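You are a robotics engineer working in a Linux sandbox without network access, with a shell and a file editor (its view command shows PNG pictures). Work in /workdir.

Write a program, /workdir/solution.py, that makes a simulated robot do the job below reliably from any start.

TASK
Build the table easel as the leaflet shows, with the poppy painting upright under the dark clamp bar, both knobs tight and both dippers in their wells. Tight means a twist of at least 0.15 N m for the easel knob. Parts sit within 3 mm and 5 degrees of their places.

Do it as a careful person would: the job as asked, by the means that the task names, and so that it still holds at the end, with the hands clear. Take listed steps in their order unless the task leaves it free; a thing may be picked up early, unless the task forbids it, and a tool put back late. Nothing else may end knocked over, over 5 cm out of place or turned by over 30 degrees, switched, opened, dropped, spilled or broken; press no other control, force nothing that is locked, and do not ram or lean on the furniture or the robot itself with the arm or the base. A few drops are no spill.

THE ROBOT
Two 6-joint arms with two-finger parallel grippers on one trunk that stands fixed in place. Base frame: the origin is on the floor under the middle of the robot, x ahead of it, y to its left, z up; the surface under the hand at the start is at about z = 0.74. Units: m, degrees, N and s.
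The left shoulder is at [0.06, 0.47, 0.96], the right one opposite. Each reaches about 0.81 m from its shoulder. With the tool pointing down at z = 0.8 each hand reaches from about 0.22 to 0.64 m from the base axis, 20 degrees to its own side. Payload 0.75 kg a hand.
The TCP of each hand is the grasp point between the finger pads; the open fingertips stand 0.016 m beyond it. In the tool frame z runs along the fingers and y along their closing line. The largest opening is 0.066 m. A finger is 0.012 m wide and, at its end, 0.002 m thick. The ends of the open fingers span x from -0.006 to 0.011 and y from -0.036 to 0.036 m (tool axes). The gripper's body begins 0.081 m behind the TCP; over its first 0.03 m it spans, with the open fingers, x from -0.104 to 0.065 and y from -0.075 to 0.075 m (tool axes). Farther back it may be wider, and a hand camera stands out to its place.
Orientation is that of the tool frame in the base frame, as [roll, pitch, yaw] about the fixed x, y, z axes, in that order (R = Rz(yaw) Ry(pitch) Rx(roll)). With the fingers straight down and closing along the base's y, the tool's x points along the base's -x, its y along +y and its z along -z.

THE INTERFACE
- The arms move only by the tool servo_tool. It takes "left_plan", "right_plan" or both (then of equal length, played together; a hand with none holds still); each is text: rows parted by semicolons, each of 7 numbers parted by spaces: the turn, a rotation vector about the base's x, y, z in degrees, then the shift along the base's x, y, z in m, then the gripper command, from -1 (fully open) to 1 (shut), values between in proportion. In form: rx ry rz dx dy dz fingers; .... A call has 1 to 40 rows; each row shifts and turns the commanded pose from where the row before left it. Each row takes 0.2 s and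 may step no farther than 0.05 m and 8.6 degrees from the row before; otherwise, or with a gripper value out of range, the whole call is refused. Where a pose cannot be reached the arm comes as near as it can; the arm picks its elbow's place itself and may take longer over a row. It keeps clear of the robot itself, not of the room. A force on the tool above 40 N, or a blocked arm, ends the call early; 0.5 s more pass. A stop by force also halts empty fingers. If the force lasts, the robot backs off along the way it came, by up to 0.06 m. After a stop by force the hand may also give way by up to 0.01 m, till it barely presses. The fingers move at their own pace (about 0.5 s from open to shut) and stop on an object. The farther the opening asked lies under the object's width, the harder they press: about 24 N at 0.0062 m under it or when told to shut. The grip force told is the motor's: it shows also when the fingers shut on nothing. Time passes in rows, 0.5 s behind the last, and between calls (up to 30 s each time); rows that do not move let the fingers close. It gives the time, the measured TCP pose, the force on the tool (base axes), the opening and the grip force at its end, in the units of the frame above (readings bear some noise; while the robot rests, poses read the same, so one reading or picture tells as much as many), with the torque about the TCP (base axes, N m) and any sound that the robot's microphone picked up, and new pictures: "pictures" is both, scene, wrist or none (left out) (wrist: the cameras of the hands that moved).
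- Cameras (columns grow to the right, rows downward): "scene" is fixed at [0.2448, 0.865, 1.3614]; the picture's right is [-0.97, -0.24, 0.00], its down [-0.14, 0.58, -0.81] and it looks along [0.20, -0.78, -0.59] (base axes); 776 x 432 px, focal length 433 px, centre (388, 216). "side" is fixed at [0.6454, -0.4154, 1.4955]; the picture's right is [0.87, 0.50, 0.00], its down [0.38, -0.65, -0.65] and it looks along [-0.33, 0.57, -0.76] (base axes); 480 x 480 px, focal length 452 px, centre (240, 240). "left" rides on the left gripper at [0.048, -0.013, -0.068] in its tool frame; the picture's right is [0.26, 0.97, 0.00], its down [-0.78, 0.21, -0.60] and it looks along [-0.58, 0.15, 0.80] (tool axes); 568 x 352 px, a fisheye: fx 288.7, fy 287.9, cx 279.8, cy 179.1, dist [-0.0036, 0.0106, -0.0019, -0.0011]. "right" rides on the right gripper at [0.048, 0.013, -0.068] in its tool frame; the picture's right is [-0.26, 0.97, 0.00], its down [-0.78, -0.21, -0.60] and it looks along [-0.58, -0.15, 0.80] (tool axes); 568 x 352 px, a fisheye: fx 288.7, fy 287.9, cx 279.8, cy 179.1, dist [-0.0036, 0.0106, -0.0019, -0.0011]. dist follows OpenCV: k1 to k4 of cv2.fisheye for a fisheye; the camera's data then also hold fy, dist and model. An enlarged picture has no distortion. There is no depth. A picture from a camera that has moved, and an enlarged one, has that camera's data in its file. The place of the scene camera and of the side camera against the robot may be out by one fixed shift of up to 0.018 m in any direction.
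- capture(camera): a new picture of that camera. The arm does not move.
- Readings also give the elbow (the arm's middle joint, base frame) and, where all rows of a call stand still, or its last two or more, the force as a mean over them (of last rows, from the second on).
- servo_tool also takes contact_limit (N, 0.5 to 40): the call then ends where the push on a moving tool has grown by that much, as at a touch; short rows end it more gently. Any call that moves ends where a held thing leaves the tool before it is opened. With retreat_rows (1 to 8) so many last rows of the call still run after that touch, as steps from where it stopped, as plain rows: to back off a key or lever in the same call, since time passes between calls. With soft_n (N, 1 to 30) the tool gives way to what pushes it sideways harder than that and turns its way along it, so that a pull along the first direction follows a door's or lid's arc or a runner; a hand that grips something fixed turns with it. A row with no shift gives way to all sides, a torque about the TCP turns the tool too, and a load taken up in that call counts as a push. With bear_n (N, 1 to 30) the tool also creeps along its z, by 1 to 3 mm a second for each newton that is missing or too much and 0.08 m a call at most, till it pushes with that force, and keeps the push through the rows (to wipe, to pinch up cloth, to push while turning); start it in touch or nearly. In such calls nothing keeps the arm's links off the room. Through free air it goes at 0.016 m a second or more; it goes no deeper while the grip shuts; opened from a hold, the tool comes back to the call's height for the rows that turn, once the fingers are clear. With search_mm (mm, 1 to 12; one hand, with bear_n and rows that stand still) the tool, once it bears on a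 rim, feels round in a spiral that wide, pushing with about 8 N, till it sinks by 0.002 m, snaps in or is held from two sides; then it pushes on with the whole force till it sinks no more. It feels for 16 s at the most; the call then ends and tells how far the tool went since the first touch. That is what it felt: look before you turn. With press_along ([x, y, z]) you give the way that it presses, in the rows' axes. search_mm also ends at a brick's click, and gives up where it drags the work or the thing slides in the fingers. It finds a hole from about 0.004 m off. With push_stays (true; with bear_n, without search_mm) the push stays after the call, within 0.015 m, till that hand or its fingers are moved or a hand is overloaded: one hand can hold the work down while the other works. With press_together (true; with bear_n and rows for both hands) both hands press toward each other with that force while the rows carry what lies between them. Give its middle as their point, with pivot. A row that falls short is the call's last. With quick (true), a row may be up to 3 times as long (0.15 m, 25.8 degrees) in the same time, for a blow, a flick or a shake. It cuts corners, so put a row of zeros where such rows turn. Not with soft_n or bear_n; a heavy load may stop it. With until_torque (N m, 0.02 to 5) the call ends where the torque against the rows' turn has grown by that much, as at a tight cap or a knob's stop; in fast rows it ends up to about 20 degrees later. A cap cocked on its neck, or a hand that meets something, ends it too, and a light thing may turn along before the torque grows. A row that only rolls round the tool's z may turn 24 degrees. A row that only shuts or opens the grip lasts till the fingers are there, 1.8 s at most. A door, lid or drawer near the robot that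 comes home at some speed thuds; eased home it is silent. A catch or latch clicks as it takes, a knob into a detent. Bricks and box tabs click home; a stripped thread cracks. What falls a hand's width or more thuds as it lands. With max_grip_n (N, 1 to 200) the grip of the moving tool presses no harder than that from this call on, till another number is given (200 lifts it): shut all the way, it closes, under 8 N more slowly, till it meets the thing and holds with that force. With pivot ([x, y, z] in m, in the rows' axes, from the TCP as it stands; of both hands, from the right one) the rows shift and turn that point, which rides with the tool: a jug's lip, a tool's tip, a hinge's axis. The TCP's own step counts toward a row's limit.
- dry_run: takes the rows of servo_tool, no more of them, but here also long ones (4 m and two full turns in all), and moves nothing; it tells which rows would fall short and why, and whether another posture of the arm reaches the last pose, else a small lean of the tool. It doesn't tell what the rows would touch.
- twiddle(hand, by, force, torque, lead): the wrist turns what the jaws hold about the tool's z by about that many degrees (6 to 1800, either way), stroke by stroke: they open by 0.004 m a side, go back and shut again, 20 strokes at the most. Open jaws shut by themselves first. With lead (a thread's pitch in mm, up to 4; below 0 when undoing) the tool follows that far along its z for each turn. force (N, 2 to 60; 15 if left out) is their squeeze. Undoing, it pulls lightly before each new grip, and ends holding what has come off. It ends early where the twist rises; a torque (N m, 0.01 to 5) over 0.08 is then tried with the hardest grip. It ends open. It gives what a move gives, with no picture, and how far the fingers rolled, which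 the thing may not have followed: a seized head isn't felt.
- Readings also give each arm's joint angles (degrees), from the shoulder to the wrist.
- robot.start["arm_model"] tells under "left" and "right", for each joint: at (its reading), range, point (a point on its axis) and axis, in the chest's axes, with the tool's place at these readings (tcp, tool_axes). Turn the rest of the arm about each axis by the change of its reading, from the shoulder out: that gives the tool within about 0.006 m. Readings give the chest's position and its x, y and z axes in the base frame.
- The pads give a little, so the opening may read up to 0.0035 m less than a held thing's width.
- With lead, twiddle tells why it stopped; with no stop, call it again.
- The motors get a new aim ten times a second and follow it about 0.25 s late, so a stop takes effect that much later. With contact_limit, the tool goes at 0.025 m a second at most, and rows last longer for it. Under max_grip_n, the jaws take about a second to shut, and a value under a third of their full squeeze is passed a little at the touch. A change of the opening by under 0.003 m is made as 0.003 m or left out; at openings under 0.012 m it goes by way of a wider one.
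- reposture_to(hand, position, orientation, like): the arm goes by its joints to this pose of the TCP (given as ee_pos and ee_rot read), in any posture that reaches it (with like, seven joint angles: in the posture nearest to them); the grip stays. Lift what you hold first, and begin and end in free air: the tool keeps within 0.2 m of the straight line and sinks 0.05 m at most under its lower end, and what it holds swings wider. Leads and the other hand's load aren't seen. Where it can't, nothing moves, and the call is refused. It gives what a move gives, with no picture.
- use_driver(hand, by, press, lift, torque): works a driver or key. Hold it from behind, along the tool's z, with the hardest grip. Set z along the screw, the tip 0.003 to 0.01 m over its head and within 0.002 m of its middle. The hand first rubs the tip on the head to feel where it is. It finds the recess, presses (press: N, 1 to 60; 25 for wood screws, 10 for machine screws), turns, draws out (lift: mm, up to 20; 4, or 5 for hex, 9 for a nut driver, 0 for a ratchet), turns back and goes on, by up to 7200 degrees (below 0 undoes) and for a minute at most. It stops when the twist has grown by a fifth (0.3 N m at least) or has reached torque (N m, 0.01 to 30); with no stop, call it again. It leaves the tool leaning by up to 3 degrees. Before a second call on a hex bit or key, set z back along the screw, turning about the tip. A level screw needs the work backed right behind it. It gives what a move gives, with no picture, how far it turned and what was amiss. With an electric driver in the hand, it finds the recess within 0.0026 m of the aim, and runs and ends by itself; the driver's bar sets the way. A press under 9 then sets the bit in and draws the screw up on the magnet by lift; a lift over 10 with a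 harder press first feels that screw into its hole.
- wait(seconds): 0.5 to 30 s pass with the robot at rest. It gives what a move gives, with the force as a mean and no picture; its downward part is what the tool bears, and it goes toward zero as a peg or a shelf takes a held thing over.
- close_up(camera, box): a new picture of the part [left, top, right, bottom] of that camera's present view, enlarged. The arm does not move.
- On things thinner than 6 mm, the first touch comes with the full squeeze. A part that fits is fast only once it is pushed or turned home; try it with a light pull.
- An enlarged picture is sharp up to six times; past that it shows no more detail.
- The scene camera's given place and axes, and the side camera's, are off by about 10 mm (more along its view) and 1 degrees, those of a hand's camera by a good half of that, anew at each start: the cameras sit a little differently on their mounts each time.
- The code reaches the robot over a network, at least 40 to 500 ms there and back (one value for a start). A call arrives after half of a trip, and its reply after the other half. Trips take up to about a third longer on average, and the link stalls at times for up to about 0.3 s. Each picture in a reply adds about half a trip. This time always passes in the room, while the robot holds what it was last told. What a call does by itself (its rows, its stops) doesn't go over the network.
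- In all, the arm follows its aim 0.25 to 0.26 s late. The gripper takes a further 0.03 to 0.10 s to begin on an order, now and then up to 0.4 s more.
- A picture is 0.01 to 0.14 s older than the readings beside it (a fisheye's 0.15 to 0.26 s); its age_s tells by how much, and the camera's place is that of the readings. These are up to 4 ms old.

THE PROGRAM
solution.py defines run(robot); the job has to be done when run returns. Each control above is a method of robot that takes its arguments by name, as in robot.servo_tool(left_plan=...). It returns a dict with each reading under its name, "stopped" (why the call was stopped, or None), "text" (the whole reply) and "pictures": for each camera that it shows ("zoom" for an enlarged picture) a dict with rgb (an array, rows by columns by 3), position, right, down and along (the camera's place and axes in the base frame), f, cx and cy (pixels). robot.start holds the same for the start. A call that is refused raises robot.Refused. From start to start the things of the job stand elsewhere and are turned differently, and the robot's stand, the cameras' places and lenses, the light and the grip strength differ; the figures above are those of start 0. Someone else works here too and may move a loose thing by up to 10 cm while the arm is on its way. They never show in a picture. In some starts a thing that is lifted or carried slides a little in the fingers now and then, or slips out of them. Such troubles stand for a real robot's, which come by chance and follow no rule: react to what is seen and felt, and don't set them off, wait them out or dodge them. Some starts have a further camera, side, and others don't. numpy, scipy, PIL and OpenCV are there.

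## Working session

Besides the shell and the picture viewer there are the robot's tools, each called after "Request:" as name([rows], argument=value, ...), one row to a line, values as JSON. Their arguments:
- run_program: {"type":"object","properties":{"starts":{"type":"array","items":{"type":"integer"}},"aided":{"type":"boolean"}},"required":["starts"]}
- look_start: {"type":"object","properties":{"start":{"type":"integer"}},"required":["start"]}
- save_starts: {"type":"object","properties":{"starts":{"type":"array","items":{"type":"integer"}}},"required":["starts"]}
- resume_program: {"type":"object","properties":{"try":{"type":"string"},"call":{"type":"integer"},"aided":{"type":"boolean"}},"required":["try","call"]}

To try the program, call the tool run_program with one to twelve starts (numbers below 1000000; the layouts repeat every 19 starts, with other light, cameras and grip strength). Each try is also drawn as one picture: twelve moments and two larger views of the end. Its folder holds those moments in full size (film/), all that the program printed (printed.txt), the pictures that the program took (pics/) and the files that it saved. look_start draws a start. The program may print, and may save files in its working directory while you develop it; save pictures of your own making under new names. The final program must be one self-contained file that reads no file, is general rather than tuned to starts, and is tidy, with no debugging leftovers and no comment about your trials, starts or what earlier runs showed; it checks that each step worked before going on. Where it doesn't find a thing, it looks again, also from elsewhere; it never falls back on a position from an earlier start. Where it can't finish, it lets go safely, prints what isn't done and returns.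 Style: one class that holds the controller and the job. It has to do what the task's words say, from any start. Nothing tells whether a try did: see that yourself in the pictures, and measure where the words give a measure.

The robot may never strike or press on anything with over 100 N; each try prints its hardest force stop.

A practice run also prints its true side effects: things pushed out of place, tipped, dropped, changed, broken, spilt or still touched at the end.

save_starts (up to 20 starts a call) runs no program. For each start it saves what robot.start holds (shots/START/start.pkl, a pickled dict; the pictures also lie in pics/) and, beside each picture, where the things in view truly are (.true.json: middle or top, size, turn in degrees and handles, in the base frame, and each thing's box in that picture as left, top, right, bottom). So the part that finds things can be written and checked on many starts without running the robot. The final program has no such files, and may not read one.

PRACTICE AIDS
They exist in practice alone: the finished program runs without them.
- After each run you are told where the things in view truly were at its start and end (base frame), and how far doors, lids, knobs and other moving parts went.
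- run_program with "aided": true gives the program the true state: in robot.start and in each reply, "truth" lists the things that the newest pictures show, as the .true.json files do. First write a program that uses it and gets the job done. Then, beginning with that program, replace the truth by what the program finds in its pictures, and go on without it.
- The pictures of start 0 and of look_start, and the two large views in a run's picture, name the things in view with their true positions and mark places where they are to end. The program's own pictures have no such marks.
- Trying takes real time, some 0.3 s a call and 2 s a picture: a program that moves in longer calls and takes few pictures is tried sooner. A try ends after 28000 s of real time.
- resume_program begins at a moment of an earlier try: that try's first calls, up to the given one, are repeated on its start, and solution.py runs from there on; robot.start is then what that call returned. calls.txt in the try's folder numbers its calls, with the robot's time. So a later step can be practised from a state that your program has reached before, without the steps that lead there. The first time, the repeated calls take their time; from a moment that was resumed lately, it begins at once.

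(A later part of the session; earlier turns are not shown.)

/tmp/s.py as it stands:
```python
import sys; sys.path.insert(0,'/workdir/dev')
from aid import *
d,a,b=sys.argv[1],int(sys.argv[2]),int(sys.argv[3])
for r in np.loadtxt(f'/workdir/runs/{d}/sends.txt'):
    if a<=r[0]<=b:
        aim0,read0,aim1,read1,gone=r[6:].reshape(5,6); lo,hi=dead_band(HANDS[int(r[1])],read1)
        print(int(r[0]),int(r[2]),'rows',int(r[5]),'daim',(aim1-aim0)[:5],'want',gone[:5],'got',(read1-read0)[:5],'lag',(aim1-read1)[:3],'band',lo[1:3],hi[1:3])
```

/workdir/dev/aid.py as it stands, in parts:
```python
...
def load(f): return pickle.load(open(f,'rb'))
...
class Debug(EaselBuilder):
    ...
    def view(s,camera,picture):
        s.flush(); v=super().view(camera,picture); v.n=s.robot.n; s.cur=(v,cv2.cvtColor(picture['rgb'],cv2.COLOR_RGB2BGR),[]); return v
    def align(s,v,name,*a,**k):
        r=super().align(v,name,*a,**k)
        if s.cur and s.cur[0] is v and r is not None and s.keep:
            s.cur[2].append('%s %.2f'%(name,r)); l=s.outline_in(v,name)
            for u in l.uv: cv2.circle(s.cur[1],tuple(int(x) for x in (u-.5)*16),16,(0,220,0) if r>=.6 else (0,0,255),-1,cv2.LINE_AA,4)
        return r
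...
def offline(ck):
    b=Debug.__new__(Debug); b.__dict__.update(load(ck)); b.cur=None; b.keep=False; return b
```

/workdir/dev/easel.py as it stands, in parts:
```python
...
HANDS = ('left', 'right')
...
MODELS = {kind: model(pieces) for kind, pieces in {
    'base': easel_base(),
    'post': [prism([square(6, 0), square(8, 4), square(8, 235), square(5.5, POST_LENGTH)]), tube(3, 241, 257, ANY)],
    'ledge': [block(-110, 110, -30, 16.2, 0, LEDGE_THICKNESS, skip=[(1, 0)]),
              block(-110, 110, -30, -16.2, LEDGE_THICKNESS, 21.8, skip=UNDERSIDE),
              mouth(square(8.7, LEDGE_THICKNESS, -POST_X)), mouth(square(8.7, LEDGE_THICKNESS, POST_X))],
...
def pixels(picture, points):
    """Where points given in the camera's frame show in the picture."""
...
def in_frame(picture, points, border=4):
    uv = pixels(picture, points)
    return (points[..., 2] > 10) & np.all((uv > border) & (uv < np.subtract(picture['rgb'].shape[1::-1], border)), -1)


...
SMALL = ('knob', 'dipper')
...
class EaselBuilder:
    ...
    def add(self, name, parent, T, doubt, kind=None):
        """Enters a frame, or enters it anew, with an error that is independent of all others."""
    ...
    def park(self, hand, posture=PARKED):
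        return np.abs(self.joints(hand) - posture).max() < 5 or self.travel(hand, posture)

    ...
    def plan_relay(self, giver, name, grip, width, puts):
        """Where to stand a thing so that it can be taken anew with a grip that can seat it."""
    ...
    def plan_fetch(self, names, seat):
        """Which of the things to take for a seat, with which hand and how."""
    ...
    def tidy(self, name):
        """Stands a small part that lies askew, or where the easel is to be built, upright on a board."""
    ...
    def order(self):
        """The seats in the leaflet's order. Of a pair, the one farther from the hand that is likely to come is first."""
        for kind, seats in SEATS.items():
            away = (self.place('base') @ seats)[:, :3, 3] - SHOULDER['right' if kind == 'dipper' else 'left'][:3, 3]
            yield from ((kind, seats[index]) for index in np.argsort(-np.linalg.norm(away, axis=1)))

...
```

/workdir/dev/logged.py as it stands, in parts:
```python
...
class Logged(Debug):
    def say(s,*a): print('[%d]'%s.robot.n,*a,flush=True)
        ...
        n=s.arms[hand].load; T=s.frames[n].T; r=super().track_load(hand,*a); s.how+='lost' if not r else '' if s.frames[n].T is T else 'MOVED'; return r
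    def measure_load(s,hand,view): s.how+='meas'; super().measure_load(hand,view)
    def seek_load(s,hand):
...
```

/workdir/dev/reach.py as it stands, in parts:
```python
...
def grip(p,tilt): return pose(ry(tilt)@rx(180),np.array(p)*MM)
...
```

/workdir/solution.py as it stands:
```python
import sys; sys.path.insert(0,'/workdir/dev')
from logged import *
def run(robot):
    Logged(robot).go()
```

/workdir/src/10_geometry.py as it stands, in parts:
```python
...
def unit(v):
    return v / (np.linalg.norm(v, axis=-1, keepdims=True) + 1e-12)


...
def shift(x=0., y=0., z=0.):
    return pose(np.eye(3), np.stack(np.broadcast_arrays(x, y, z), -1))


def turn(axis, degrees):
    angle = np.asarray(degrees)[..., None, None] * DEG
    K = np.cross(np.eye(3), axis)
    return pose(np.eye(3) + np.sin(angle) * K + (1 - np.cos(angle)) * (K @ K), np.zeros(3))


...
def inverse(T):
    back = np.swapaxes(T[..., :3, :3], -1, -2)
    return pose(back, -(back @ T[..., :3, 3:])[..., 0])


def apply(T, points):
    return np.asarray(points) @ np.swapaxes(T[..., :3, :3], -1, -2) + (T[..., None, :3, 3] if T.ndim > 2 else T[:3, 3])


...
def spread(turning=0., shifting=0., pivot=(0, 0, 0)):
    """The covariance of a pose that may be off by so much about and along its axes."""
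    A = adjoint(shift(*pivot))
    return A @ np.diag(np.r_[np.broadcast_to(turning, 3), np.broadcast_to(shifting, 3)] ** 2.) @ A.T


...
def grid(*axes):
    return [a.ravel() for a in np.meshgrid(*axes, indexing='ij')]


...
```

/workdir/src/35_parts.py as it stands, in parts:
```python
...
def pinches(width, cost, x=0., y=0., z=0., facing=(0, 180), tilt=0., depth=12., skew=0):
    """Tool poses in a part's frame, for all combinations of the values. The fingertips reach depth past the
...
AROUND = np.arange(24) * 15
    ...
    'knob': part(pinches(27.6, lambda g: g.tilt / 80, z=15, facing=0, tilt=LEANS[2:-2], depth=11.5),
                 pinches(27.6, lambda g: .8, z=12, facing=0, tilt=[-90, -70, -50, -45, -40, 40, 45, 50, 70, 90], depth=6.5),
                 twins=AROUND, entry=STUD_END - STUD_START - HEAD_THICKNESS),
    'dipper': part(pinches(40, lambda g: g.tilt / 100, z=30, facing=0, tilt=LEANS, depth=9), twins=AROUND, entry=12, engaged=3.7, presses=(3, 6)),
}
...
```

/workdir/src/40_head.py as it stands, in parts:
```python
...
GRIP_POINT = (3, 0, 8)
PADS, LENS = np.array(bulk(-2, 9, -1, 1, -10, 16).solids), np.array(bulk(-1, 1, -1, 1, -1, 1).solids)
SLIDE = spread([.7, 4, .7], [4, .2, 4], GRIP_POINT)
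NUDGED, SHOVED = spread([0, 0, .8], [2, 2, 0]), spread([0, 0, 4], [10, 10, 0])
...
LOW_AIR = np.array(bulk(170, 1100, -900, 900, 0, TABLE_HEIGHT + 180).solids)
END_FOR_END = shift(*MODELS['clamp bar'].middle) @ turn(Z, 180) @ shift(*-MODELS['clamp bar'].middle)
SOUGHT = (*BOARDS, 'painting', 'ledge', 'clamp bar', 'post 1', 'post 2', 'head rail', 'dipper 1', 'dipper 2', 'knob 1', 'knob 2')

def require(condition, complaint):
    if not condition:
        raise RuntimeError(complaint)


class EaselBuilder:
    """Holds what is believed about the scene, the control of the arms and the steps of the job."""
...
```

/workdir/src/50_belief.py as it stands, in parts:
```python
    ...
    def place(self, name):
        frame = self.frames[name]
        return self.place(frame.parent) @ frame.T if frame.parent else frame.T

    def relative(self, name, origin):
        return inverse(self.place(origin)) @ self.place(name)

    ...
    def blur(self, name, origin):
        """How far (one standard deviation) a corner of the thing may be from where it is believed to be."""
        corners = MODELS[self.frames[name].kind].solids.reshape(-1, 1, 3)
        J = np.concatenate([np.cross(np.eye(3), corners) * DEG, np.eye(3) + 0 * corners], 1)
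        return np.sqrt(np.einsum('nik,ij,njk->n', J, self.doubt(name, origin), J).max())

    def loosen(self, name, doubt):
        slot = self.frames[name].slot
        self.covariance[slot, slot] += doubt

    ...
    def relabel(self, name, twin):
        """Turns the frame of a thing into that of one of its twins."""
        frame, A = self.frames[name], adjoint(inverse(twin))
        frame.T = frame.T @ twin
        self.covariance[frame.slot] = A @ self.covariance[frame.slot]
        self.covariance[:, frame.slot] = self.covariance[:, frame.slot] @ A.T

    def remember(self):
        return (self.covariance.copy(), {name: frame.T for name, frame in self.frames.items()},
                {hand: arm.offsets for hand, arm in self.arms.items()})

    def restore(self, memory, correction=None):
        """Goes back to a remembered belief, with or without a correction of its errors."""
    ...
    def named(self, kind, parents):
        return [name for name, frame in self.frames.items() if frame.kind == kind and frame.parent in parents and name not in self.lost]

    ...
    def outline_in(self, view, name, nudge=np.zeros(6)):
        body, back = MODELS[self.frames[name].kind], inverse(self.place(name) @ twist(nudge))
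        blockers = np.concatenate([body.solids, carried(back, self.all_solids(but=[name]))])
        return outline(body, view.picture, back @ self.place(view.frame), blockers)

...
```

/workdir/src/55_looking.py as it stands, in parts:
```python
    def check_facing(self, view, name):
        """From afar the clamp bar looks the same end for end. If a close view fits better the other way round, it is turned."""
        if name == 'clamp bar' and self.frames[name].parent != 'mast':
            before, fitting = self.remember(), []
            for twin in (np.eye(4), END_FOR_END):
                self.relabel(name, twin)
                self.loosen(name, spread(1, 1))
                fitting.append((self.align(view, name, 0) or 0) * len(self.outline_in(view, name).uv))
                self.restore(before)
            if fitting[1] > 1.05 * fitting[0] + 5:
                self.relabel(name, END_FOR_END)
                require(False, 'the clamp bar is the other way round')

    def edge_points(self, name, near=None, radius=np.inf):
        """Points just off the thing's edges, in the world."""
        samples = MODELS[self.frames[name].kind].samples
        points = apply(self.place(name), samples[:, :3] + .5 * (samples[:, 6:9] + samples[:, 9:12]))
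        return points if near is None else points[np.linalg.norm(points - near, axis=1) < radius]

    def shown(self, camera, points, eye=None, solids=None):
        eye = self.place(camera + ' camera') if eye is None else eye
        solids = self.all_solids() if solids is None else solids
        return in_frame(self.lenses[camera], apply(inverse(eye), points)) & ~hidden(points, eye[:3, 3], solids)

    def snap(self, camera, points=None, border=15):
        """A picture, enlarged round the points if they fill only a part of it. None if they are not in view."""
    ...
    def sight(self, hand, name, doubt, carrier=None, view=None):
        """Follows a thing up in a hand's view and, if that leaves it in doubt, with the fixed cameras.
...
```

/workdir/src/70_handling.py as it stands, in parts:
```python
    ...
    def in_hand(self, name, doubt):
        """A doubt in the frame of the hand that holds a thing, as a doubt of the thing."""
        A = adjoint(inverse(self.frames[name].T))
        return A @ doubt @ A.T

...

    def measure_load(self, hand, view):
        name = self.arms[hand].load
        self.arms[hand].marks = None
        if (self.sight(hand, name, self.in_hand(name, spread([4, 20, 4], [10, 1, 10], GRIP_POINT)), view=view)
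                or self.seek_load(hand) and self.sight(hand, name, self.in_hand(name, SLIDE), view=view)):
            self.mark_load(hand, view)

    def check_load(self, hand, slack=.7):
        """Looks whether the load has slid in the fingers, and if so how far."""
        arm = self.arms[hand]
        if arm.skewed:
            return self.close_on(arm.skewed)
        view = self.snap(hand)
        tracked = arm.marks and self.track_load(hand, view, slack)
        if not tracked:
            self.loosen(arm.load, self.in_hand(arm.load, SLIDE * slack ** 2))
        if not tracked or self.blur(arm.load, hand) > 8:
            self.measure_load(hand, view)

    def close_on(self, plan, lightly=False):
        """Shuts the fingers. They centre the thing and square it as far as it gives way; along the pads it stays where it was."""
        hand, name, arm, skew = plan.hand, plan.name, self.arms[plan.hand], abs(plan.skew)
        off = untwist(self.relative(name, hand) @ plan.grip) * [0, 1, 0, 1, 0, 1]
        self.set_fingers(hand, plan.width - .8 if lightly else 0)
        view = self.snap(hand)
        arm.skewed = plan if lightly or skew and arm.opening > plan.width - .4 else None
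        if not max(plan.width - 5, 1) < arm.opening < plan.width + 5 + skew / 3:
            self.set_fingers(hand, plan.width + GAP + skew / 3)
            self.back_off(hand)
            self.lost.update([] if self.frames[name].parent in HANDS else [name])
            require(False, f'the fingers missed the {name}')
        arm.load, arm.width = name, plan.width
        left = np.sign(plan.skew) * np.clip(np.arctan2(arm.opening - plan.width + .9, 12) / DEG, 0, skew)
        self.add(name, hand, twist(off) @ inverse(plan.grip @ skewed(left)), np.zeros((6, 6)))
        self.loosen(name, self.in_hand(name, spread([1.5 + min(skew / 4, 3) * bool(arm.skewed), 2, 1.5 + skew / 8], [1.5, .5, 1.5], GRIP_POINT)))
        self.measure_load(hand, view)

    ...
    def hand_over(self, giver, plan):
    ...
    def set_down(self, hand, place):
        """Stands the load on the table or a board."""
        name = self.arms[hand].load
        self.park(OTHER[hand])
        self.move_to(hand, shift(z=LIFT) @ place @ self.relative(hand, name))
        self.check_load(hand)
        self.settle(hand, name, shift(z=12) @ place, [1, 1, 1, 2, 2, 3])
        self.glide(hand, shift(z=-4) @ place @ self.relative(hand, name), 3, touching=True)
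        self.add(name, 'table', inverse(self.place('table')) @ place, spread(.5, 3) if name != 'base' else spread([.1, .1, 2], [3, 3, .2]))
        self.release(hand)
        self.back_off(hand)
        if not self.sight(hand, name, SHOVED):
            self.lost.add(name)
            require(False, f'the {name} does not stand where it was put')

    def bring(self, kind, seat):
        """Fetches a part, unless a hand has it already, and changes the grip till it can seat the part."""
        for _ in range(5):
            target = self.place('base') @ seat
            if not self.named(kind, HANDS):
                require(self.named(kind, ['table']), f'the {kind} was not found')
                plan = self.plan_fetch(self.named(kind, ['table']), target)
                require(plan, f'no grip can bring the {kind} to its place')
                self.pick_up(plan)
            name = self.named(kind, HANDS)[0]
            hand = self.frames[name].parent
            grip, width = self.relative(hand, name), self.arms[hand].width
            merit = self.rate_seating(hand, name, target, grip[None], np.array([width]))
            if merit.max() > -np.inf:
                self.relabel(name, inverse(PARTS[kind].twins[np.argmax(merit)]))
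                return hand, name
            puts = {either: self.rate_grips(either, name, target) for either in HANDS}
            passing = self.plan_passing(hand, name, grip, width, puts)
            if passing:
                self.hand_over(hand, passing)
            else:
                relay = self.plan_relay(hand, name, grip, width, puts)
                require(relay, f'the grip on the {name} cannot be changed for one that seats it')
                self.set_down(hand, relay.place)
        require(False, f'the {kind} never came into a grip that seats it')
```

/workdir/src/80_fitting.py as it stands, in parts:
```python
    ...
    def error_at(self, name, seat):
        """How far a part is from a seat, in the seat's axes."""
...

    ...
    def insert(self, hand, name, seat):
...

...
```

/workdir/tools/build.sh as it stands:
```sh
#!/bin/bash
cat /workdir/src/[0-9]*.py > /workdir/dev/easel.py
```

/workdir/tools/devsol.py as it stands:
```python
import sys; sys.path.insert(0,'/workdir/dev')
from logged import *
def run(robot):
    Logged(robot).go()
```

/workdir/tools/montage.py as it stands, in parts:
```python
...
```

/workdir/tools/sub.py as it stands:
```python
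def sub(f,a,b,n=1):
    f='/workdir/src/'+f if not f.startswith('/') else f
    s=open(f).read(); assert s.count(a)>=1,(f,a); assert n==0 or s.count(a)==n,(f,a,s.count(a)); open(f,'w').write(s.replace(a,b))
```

```bash
cd /workdir; python3 - <<'E'
import sys; sys.path.insert(0,'tools')
from sub import sub
sub('40_head.py',"""END_FOR_END = shift(*MODELS['clamp bar'].middle) @ turn(Z, 180) @ shift(*-MODELS['clamp bar'].middle)
""","""END_FOR_END = {kind: shift(*MODELS[kind].middle) @ turn(axis, 180) @ shift(*-MODELS[kind].middle) for kind, axis in (('clamp bar', Z), ('knob', X))}
""")
s=open('src/55_looking.py').read()
a=s.index('    def check_facing'); b=s.index('    def edge_points')
s=s[:a]+'''    def fits_turned(self, view, name):
        """Whether the clamp bar fits a view better end for end."""
        before, fitting = self.remember(), []
        for twin in (np.eye(4), END_FOR_END['clamp bar']):
            self.relabel(name, twin)
            self.loosen(name, spread(1, 1))
            fitting.append((self.align(view, name, 0) or 0) * len(self.outline_in(view, name).uv))
            self.restore(before)
        return fitting[1] > 1.05 * fitting[0] + 5

    def hollowness(self, view, name):
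        """How much darker a knob's top is in the middle than round it; 0 if the view doesn't show it."""
        radii, angles = grid([1, 1.5, 2, 2.5, 3, 5, 6, 7], AROUND)
        points = (self.place(name) @ turn(Z, angles) @ shift(radii, 0, 18))[:, :3, 3]
        if unit(self.relative(view.frame, name)[:3, 3])[2] < .5 or not self.shown(view.camera, points).all():
            return 0
        columns, rows = pixels(view.picture, apply(inverse(self.place(view.frame)), points)).astype(int).T
        light = cv2.blur(view.tones[..., 0], (2, 2))[rows, columns]
        return np.percentile(light[radii > 4], 15) - np.percentile(light[radii < 4], 15)

    def check_facing(self, view, name):
        """From afar the clamp bar and a knob look the same end for end. A close view tells, for a knob by the hole in its underside."""
        frame = self.frames[name]
        if (frame.kind == 'clamp bar' and frame.parent != 'mast' and self.fits_turned(view, name)
                or frame.kind == 'knob' and frame.parent == 'table' and self.hollowness(view, name) > .2):
            self.relabel(name, END_FOR_END[frame.kind])
            require(False, f'the {name} is the other way round')

'''+s[b:]
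open('src/55_looking.py','w').write(s)
sub('35_parts.py',"""depth=6.5),
""","""depth=6.5),
                 pinches(27.6, lambda g: 1.2, z=6, facing=0, tilt=[-140, -130, 130, 140], depth=6.5),
""")
sub('70_handling.py',"""        if not self.sight(hand, name, SHOVED):
            self.lost.add(name)
            require(False, f'the {name} does not stand where it was put')
""","""        view = self.snap(hand)
        if not self.sight(hand, name, SHOVED, view=view):
            self.lost.add(name)
            require(False, f'the {name} does not stand where it was put')
        self.check_facing(view, name)
""")
E
tools/build.sh; grep -n "def grid" -A4 src/10_geometry.py
cat > /tmp/hole.py <<'E'
import sys; sys.path.insert(0,'/workdir/dev')
from aid import *
import json
# fit knobs in stored hand pictures and print hollowness
def pics(d):
    cs=[int(l.split()[0]) for l in open(d+'/calls.txt') if 'capture' in l or 'close_up' in l]
    ps=sorted((p for p in glob.glob(d+'/pics/*.png') if '/000_' not in p),key=lambda p:int(p.split('/')[-1].split('_')[0]))
    return dict(zip(cs,ps))
def pic(p):
    q=json.load(open(p[:-3]+'json')); q['rgb']=cv2.imread(p)[...,::-1].copy(); return q
b=offline('runs/058_start136/ck_s4.pk'); d='runs/058_start136'; P=pics(d)
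v=EaselBuilder.view(b,'left',pic(P[129])); print(b.align(v,'knob 2'),b.hollowness(v,'knob 2'),b.hollowness(v,'knob 1'))
t=time.time()
b.relabel('knob 2',END_FOR_END['knob'])
class Stop(Exception): pass
def pick(plan): print('pick',plan.hand,plan.merit,plan.grip[:3,2]); raise Stop
b.pick_up=pick
try: b.tidy('knob 2'); print('no plan')
except Stop: pass
print(time.time()-t)
b=offline('runs/058_start136/ck_s12.pk')
n=b.named('knob',['table'])[0]; b.relabel(n,END_FOR_END['knob']); seat=[s for k,s in b.order() if k=='knob' and np.linalg.norm(b.error_at(b.named('knob',['mast'])[0],s)[3:])>30][0]
p=b.plan_fetch([n],b.place('base')@seat); print(p and (p.hand,p.merit,p.grip[:3,2]),time.time()-t)
E
python3 /tmp/hole.py
```

```text
94:def grid(*axes):
95-    return [a.ravel() for a in np.meshgrid(*axes, indexing='ij')]
96-
97-
98-# ---------------------------------------------------------------- arms
0.9302325581395349 1.416091 0
pick left -0.9670927665256556 [-0.54 -0.54  0.64]
0.6600849628448486Traceback (most recent call last):
  File "/tmp/hole.py", line 22, in <module>
    n=b.named('knob',['table'])[0]; b.relabel(n,END_FOR_END['knob']); seat=[s for k,s in b.order() if k=='knob' and np.linalg.norm(b.error_at(b.named('knob',['mast'])[0],s)[3:])>30][0]
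                                                                                                                                              ~~~~~~~~~~~~~~~~~~~~~~~~^^^
IndexError: list index out of range
```

```bash
cd /workdir; cat > /tmp/hole2.py <<'E'
import sys; sys.path.insert(0,'/workdir/dev')
from aid import *
import json
def pics(d):
    cs=[int(l.split()[0]) for l in open(d+'/calls.txt') if 'capture' in l or 'close_up' in l]
    ps=sorted((p for p in glob.glob(d+'/pics/*.png') if '/000_' not in p),key=lambda p:int(p.split('/')[-1].split('_')[0]))
    return dict(zip(cs,ps))
def pic(p):
    q=json.load(open(p[:-3]+'json')); q['rgb']=cv2.imread(p)[...,::-1].copy(); return q
out=[]
for f in sorted(glob.glob('runs/05[78]_*/ck_s1[23].pk')+glob.glob('runs/05[378]_*/ck_s[34].pk')):
    b=offline(f); d=os.path.dirname(f); j=glob.glob('%s/v%04d_*.jpg'%(d,b.calls))
    if not j: continue
    try: v=EaselBuilder.view(b,j[0].split('_')[-1][:-4],pic(pics(d)[b.calls]))
    except Exception as e: continue
    for n in ('knob 1','knob 2'):
        if n in b.lost or v.camera not in HANDS: continue
        h=b.hollowness(v,n)
        if h: out.append((round(float(h),2),d[-7:],f[-6:-3]))
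print(sorted(out))
t=time.time()
for k in (136,140,144):
  b=offline('runs/058_start%d/ck_s11.pk'%k)
  n=b.named('knob',['table'])[0]; b.relabel(n,END_FOR_END['knob']); seat=[s for k,s in b.order() if k=='knob'][0]
  p=b.plan_fetch([n],b.place('base')@seat); print(p and (p.hand,p.merit,p.grip[:3,2]),time.time()-t)
E
python3 /tmp/hole2.py
```

```text
Traceback (most recent call last):
  File "/tmp/hole2.py", line 18, in <module>
    h=b.hollowness(v,n)
  File "/workdir/dev/easel.py", line 906, in hollowness
    light = cv2.blur(view.tones[..., 0], (2, 2))[rows, columns]
            ~~~~~~~~~~~~~~~~~~~~~~~~~~~~~~~~~~~~^^^^^^^^^^^^^^^
IndexError: index 906 is out of bounds for axis 1 with size 568
```

```bash
cd /workdir; python3 - <<'E'
import sys; sys.path.insert(0,'tools')
from sub import sub
sub('55_looking.py',"""        if unit(self.relative(view.frame, name)[:3, 3])[2] < .5 or not self.shown(view.camera, points).all():
            return 0
        columns, rows = pixels(view.picture, apply(inverse(self.place(view.frame)), points)).astype(int).T
""","""        seen = apply(inverse(self.place(view.frame)), points)
        if unit(self.relative(view.frame, name)[:3, 3])[2] < .5 or not np.all(in_frame(view.picture, seen) & self.shown(view.camera, points)):
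            return 0
        columns, rows = pixels(view.picture, seen).astype(int).T
""")
E
tools/build.sh; python3 /tmp/hole2.py
```

```text
[(-0.26, 'tart141', 's13'), (-0.22, 'tart140', '_s4'), (-0.17, 'tart121', '_s4'), (-0.16, 'tart102', '_s4'), (-0.14, 'tart117', '_s4'), (-0.12, 'tart116', 's13'), (-0.12, 'tart127', 's12'), (-0.1, 'tart121', 's13'), (-0.1, 'tart126', 's12'), (-0.1, 'tart141', 's12'), (-0.1, 'tart148', '_s4'), (-0.08, 'start91', '_s4'), (-0.08, 'tart138', '_s4'), (-0.08, 'tart139', 's12'), (-0.07, 'tart126', 's13'), (-0.07, 'tart141', 's13'), (-0.05, 'tart114', 's12'), (-0.05, 'tart138', 's13'), (-0.05, 'tart143', 's12'), (-0.04, 'tart100', '_s3'), (-0.04, 'tart100', '_s4'), (-0.04, 'tart116', 's12'), (-0.04, 'tart140', 's12'), (-0.04, 'tart141', '_s4'), (-0.04, 'tart145', 's12'), (-0.03, 'tart121', 's12'), (-0.03, 'tart143', 's12'), (-0.03, 'tart144', 's12'), (-0.02, 'tart103', '_s4'), (-0.02, 'tart123', 's13'), (-0.02, 'tart145', 's12'), (-0.01, 'tart116', 's12'), (-0.01, 'tart151', 's13'), (-0.0, 'tart114', 's13'), (0.0, 'tart115', 's13'), (0.0, 'tart115', 's13'), (0.0, 'tart123', 's12'), (0.0, 'tart127', 's12'), (0.0, 'tart128', 's13'), (-0.0, 'tart137', 's12'), (-0.0, 'tart148', 's12'), (0.01, 'tart116', 's13'), (0.01, 'tart123', 's13'), (0.01, 'tart145', 's13'), (0.02, 'tart140', 's12'), (1.42, 'tart136', '_s4')]
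('left', np.float64(-2.789181757334466), array([ 0.17, -0.62,  0.77])) 4.732346296310425
('left', np.float64(0.3710026895000309), array([-0.38,  0.66,  0.64])) 5.303354024887085
('left', np.float64(0.00014321357025726122), array([0.62, 0.17, 0.77])) 5.840003252029419
```

```bash
cd /workdir; python3 - <<'E'
import sys; sys.path.insert(0,'tools')
from sub import sub
sub('55_looking.py',"self.hollowness(view, name) > .2)","self.hollowness(view, name) > .25)")
sub('40_head.py',"SLIDE = spread([.7, 4, .7], [4, .2, 4], GRIP_POINT)","SLIDE, SWING = spread([.7, 4, .7], [4, .2, 4], GRIP_POINT), spread([4, 20, 4], [10, 1, 10], GRIP_POINT)")
sub('70_handling.py',"def measure_load(self, hand, view):","def measure_load(self, hand, view, doubt=SWING):")
sub('70_handling.py',"self.in_hand(name, spread([4, 20, 4], [10, 1, 10], GRIP_POINT))","self.in_hand(name, doubt)")
sub('70_handling.py',"""[1.5, .5, 1.5], GRIP_POINT)))
        self.measure_load(hand, view)""","""[1.5, .5, 1.5], GRIP_POINT)))
        self.measure_load(hand, view, SLIDE / 2 if self.frames[name].kind in SMALL else SWING)""")
sub('70_handling.py',"""            if passing:
                self.hand_over(hand, passing)
            else:
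                relay = self.plan_relay(hand, name, grip, width, puts)
                require(relay, f'the grip on the {name} cannot be changed for one that seats it')
                self.set_down(hand, relay.place)
""","""            relay = None if passing else self.plan_relay(hand, name, grip, width, puts)
            if passing:
                self.hand_over(hand, passing)
            elif relay:
                self.set_down(hand, relay.place)
            else:
                self.park(hand)
                require(False, f'the grip on the {name} cannot be changed for one that seats it')
""")
s=open('dev/logged.py').read()
s=s.replace("def measure_load(s,hand,view): s.how+='meas'; super().measure_load(hand,view)","def measure_load(s,hand,*a): s.how+='meas'; super().measure_load(hand,*a)\n    def hollowness(s,view,name):\n        r=super().hollowness(view,name); s.say('   hollow %.2f'%r); return r")
open('dev/logged.py','w').write(s)
E
tools/build.sh; sed -n '/STEP 5/,/STEP 6/p' runs/058_start148/log.txt | cut -c1-230; cat runs/058_start148/printed.txt | cut -c1-600
```

```text
[94] STEP 5 standing the base
[94] site [436. -24.] 75 [-50.4, -8.5, -20.4, -9.4, -20.3, -9.2, -20.2, -20.2, -20.2, -9.1, -26.9, -9.2, -26.5, -9.8, -9.6] cpu 65
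[94] pick base right skew 0 merit 1.46 [ -1. -75.  22.] [ 0.5   0.   -0.87]
[108]   closed [ 0.2  0.1 -0.1 -0.7 -0.9  0.5] [ 0.6  0.1 -0.2 -0.2  0.1  0.6] 60.9 31.8 marks 74
[111]   load kept [ 0.6  0.1 -0.2 -0.2  0.1  0.6] blur 1.8 60.9
[114]   load kept [ 0.6  0.1 -0.2 -0.2  0.1  0.6] blur 2.0 60.9
[117]   load kept [ 0.6  0.1 -0.2 -0.2  0.1  0.6] blur 2.1 60.9
[117] set down [436. -24. 739.] 75
  !! call 118 servo_tool stopped in row 11 (right hand): the force on the tool passed its limit at 40 N (the readings are from after the stop); the commanded pose is now the measured one []
  !! call 120 servo_tool stopped in row 7 (right hand): the force on the tool passed its limit at 40 N (the readings are from after the stop); the commanded pose is now the measured one []
[121]       no travel right [ 45.  62.  46. -23.  58.  51.] [ 37.  48.  68.  28.  43. -55.] [-4. 23.]
Setback: the right arm found no clear way
[129]    seek load False 0.52 near 0.52 [0. 0. 0. 0. 0. 0.]
[141] search []
[141] searched; lost set()
[141] set down [436. -24. 739.] 75
[145]   load meas [ 1.  -3.6 -0.2  0.5  0.3  0.6] blur 1.6 60.9
[147]       settle base False 2 made good 14.7 [-1.6 -1.8  1.1  2.4 -4.9 23.7]
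== s5 call 152 t=408 cpu=146
[152] STEP 6 fitting the post
the right arm found no clear way | the painting did not sit right | ALL DONE
```

```bash
cd /workdir; python3 /tmp/s.py 058_start148 108 150 | cut -c1-220; sed -n 116,123p runs/058_start148/calls.txt | cut -c1-200; grep -n "things" runs/058_start148/log.txt | cut -c1-500; ls runs/058_start148/v01[1-5]*
```

```text
109 0 rows 13 daim [ 0.   -6.49 -0.42  1.6   4.07] want [-0.   -4.6  -0.16  1.57  3.88] got [-0.09 -1.24 -0.05  1.78  3.56] lag [-0.02 -5.55 -0.43] band [-2.19 -0.7 ] [0.  0.1]
112 0 rows 6 daim [-0.01 -1.93  0.58  0.57  1.62] want [-0.   -1.84 -0.01  0.55  1.57] got [ 0.04 -0.17 -0.65  0.5   2.22] lag [-0.04 -3.86  0.84] band [-2.2 -0.7] [0.  0.1]
115 0 rows 5 daim [ 0.   -1.82 -0.99  0.58  1.71] want [-0.   -1.78 -0.06  0.51  1.63] got [ 0.03 -0.18 -2.26  0.95  2.23] lag [-0.04 -3.8   1.53] band [-2.21 -0.7 ] [0.  0.1]
118 0 rows 25 daim [ -7.97 -10.63  23.06  53.47 -16.48] want [ -7.84   0.67  22.97  52.98 -16.  ] got [-1.52 -2.29  7.   14.92 -7.3 ] lag [ -6.48 -10.57  16.07] band [-2.17 -0.7 ] [0.  0.1]
119 0 rows 7 daim [  1.53   2.16  -6.55 -13.09   6.73] want [  1.38   5.21  -6.15 -12.97   6.5 ] got [  1.53   1.99  -6.61 -12.76   7.32] lag [ 0.   -0.91 -0.24] band [-2.2 -0.7] [0.  0.1]
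120 0 rows 26 daim [ -8.16 -14.65  23.38  51.05 -16.02] want [ -9.54 -12.56  22.58  50.92   1.56] got [ 0.91 -1.24  4.2  -0.15  1.38] lag [ -8.92 -13.41  18.48] band [-2.19 -0.7 ] [0.  0.1]
121 0 rows 4 daim [-1.06  2.34 -4.6   0.27 -1.61] want [-0.91  2.09 -4.19  0.14 -1.39] got [-0.92  1.86 -4.19  0.12 -1.7 ] lag [-0.14 -0.62 -0.71] band [-2.2 -0.7] [0.  0.1]
122 0 rows 17 daim [-60.83 -30.61  22.68   1.05  -2.34] want [-60.16 -30.5   22.62   0.36  -1.83] got [-59.42 -30.4   22.39   0.49  -2.2 ] lag [-0.9  -0.92  0.33] band [-0.82 -0.7 ] [0.  0.1]
123 1 rows 2 daim [0. 0. 0. 0. 0.] want [0. 0. 0. 0. 0.] got [-0.41 -0.11  0.19  0.3  -0.04] lag [ 0.26 -0.72 -0.09] band [-0.82 -0.7 ] [0.  0.1]
142 0 rows 17 daim [ 59.56  30.71 -20.56  -0.27   0.83] want [ 59.78  30.13 -20.14  -0.55   0.49] got [ 59.86  30.01 -19.82  -0.68   0.47] lag [ 0.06  0.12 -1.02] band [-1.24 -0.7 ] [0.  0.1]
143 0 rows 22 daim [ -7.83 -15.22  23.26  50.81 -15.67] want [ -9.4  -13.68  22.7   51.02 -17.25] got [ -7.94  -8.88  21.32  50.91 -14.08] lag [ 0.06 -6.88  1.49] band [-2.09 -0.7 ] [0.  0.1]
146 0 rows 5 daim [ 1.16  2.19 -3.57 -4.15  0.54] want [ 0.94  0.13 -2.9  -4.01  0.29] got [ 0.72 -1.58 -2.14 -3.51  0.11] lag [ 0.38  1.71 -1.46] band [-2.11 -0.7 ] [0.  0.1]
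147 1 rows 1 daim [-0.23 -1.71  0.76  0.5  -0.18] want [0. 0. 0. 0. 0.] got [-0.01 -0.98 -0.23 -0.13  0.4 ] lag [ 0.16  0.98 -0.47] band [-2.11 -0.7 ] [0.  0.1]
148 1 rows 15 daim [ 0.23  3.5  -0.96  0.43 -1.72] want [ 0.24  4.48 -0.73  0.32 -1.66] got [ 0.17 -0.07 -0.05  0.86 -2.62] lag [ 0.22  4.55 -1.38] band [-2.11 -0.7 ] [0.  0.1]
149 1 rows 2 daim [0. 0. 0. 0. 0.] want [0. 0. 0. 0. 0.] got [ 0.02  0.08 -0.06 -0.54  0.39] lag [ 0.2   4.47 -1.32] band [-2.11 -0.7 ] [0.  0.1]
150 0 rows 11 daim [ -1.9  -14.74   8.31   0.12   1.68] want [-1.54 -8.2   6.89 -0.03  1.79] got [ -1.77 -10.88   4.11   0.4    2.9 ] lag [0.07 0.61 2.88] band [-2.06 -0.7 ] [0.  0.1]
116 347.0 s wait
117 347.4 s capture
118 350.9 s servo_tool
119 353.2 s servo_tool
120 355.5 s servo_tool
121 357.2 s servo_tool
122 361.6 s servo_tool
123 363.1 s servo_tool
19:[70] things base 575 12 773 -3 | left board 506 268 752 -88 | right board 517 -269 759 -91 | painting 652 -270 823 -91 | ledge 475 -268 775 -91 | clamp bar 553 -269 770 -91 | post 1 495 308 772 2 | post 2 493 358 772 2 | head rail 507 248 771 2 | dipper 1 390 -318 767 42 | dipper 2 400 -161 768 139 | knob 1 620 185 757 133 | knob 2 383 135 754 165 LOST set()
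runs/058_start148/v0111_right.jpg
runs/058_start148/v0114_right.jpg
runs/058_start148/v0117_right.jpg
runs/058_start148/v0125_right.jpg
runs/058_start148/v0127_scene.jpg
runs/058_start148/v0129_side.jpg
runs/058_start148/v0131_scene.jpg
runs/058_start148/v0133_scene.jpg
runs/058_start148/v0135_scene.jpg
runs/058_start148/v0137_side.jpg
runs/058_start148/v0139_side.jpg
runs/058_start148/v0141_side.jpg
runs/058_start148/v0145_right.jpg
runs/058_start148/v0152_right.jpg
runs/058_start148/v0157_left.jpg
```

```bash
cd /workdir; d=runs/058_start148; python3 tools/montage.py view/b148.png 3 0.85 $d/v0108* $d/v0111_right.jpg $d/v0117_right.jpg $d/v0125_right.jpg $d/v0127_scene.jpg $d/v0129_side.jpg $d/v0133_scene.jpg $d/v0145_right.jpg $d/v0152_right.jpg; for k in 136 137 138 139 140 141 142 143 144 145 151; do n=$(grep -A1 "pick base" runs/058_start$k/log.txt | grep closed | head -1 | sed -E 's/^\[([0-9]+)\].*/\1/'); [ -n "$n" ] && python3 /tmp/s.py 058_start$k $n $((n+1)) | tail -1 | cut -c1-200; done
```

```text
142 0 rows 13 daim [ 0.   -6.46 -0.54  2.1   4.58] want [ 0.01 -4.7  -0.15  2.02  4.02] got [-0.02 -2.91 -0.31  1.91  4.13] lag [-0.12 -3.93 -0.25] band [-2.15 -0.7 ] [0.  0.1]
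64 0 rows 13 daim [ 0.   -6.34 -1.47  0.01  5.21] want [ 0.01 -4.16 -0.94  0.01  5.1 ] got [ 0.06 -2.76 -1.    0.    5.4 ] lag [-0.01 -3.54 -0.64] band [-2.15 -0.7 ] [0.  0.1]
91 0 rows 13 daim [-0.02 -6.18 -0.93  0.33  5.2 ] want [-0.02 -4.01 -0.91  0.23  4.88] got [-0.04 -2.57 -0.96  0.07  4.75] lag [-0.09 -3.65 -0.64] band [-2.21 -0.7 ] [0.  0.1]
65 0 rows 13 daim [-0.01 -6.15 -1.14  0.38  5.53] want [-0.01 -4.21 -0.77  0.26  4.94] got [-0.08 -2.48 -1.34  0.25  5.48] lag [-0.01 -3.89 -0.12] band [-2.16 -0.7 ] [0.  0.1]
93 0 rows 13 daim [-0.01 -6.57 -0.78 -0.02  5.51] want [-0.01 -4.54 -0.71 -0.02  5.25] got [-0.17 -3.   -1.06  0.15  5.56] lag [ 0.02 -3.61 -0.35] band [-2.07 -0.7 ] [0.  0.1]
68 0 rows 13 daim [-0.01 -6.69 -1.15 -0.05  6.05] want [-0.02 -4.76 -0.81 -0.    5.57] got [-0.01 -3.47 -1.    0.05  5.69] lag [ 0.09 -3.28 -0.51] band [-1.99 -0.7 ] [0.  0.1]
64 0 rows 13 daim [-0.02 -6.36 -1.08  0.01  5.97] want [-0.02 -4.48 -0.77 -0.02  5.25] got [-0.06 -2.77 -1.05 -0.05  5.68] lag [ 0.06 -3.79 -0.43] band [-2.08 -0.7 ] [0.  0.1]
67 0 rows 13 daim [ 0.   -7.08 -0.86 -0.06  5.83] want [-0.01 -5.15 -0.63 -0.    5.78] got [ 0.03 -4.22 -0.38 -0.05  6.14] lag [ 0.01 -2.86 -0.95] band [-1.92 -0.7 ] [0.  0.1]
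65 0 rows 13 daim [ 0.02 -6.63 -1.45  0.02  5.75] want [ 0.02 -4.72 -0.69  0.02  5.4 ] got [-0.02 -3.39 -0.68  0.08  5.14] lag [ 0.01 -3.35 -0.71] band [-2.02 -0.7 ] [0.  0.1]
70 0 rows 13 daim [-0.01 -4.91 -1.38 -0.01  5.57] want [-0.01 -4.71 -0.77 -0.01  5.48] got [-0.03 -3.54 -1.04  0.06  5.66] lag [-0.08 -3.18 -0.44] band [-2.02 -0.7 ] [0.  0.1]
```

View /workdir/view/b148.png

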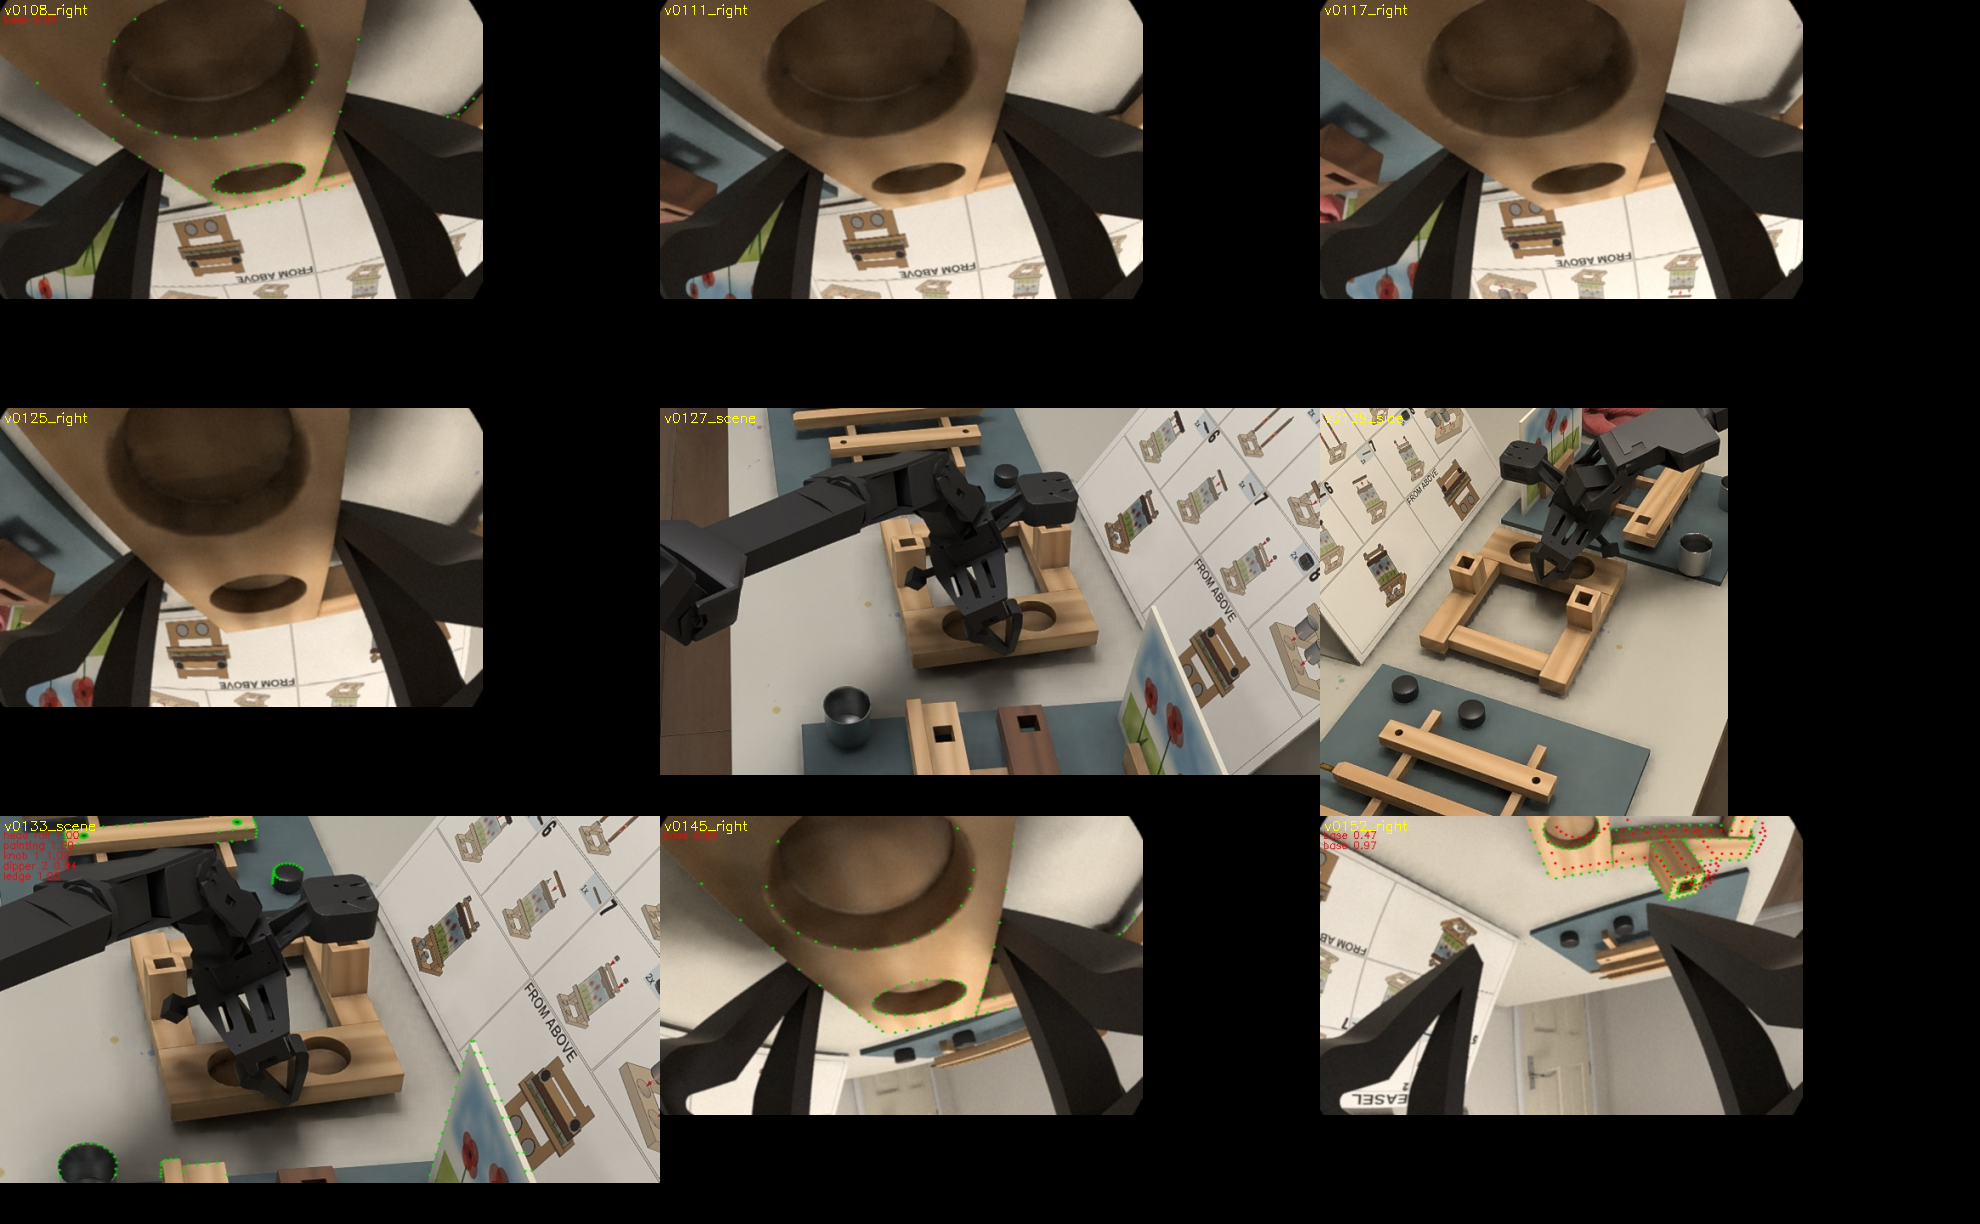

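```bash
cd /workdir; tools/build.sh; python3 tools/lint.py; cp tools/devsol.py solution.py; cp -r src src_bak_059
```

```text
lines 2288 longest 148
```

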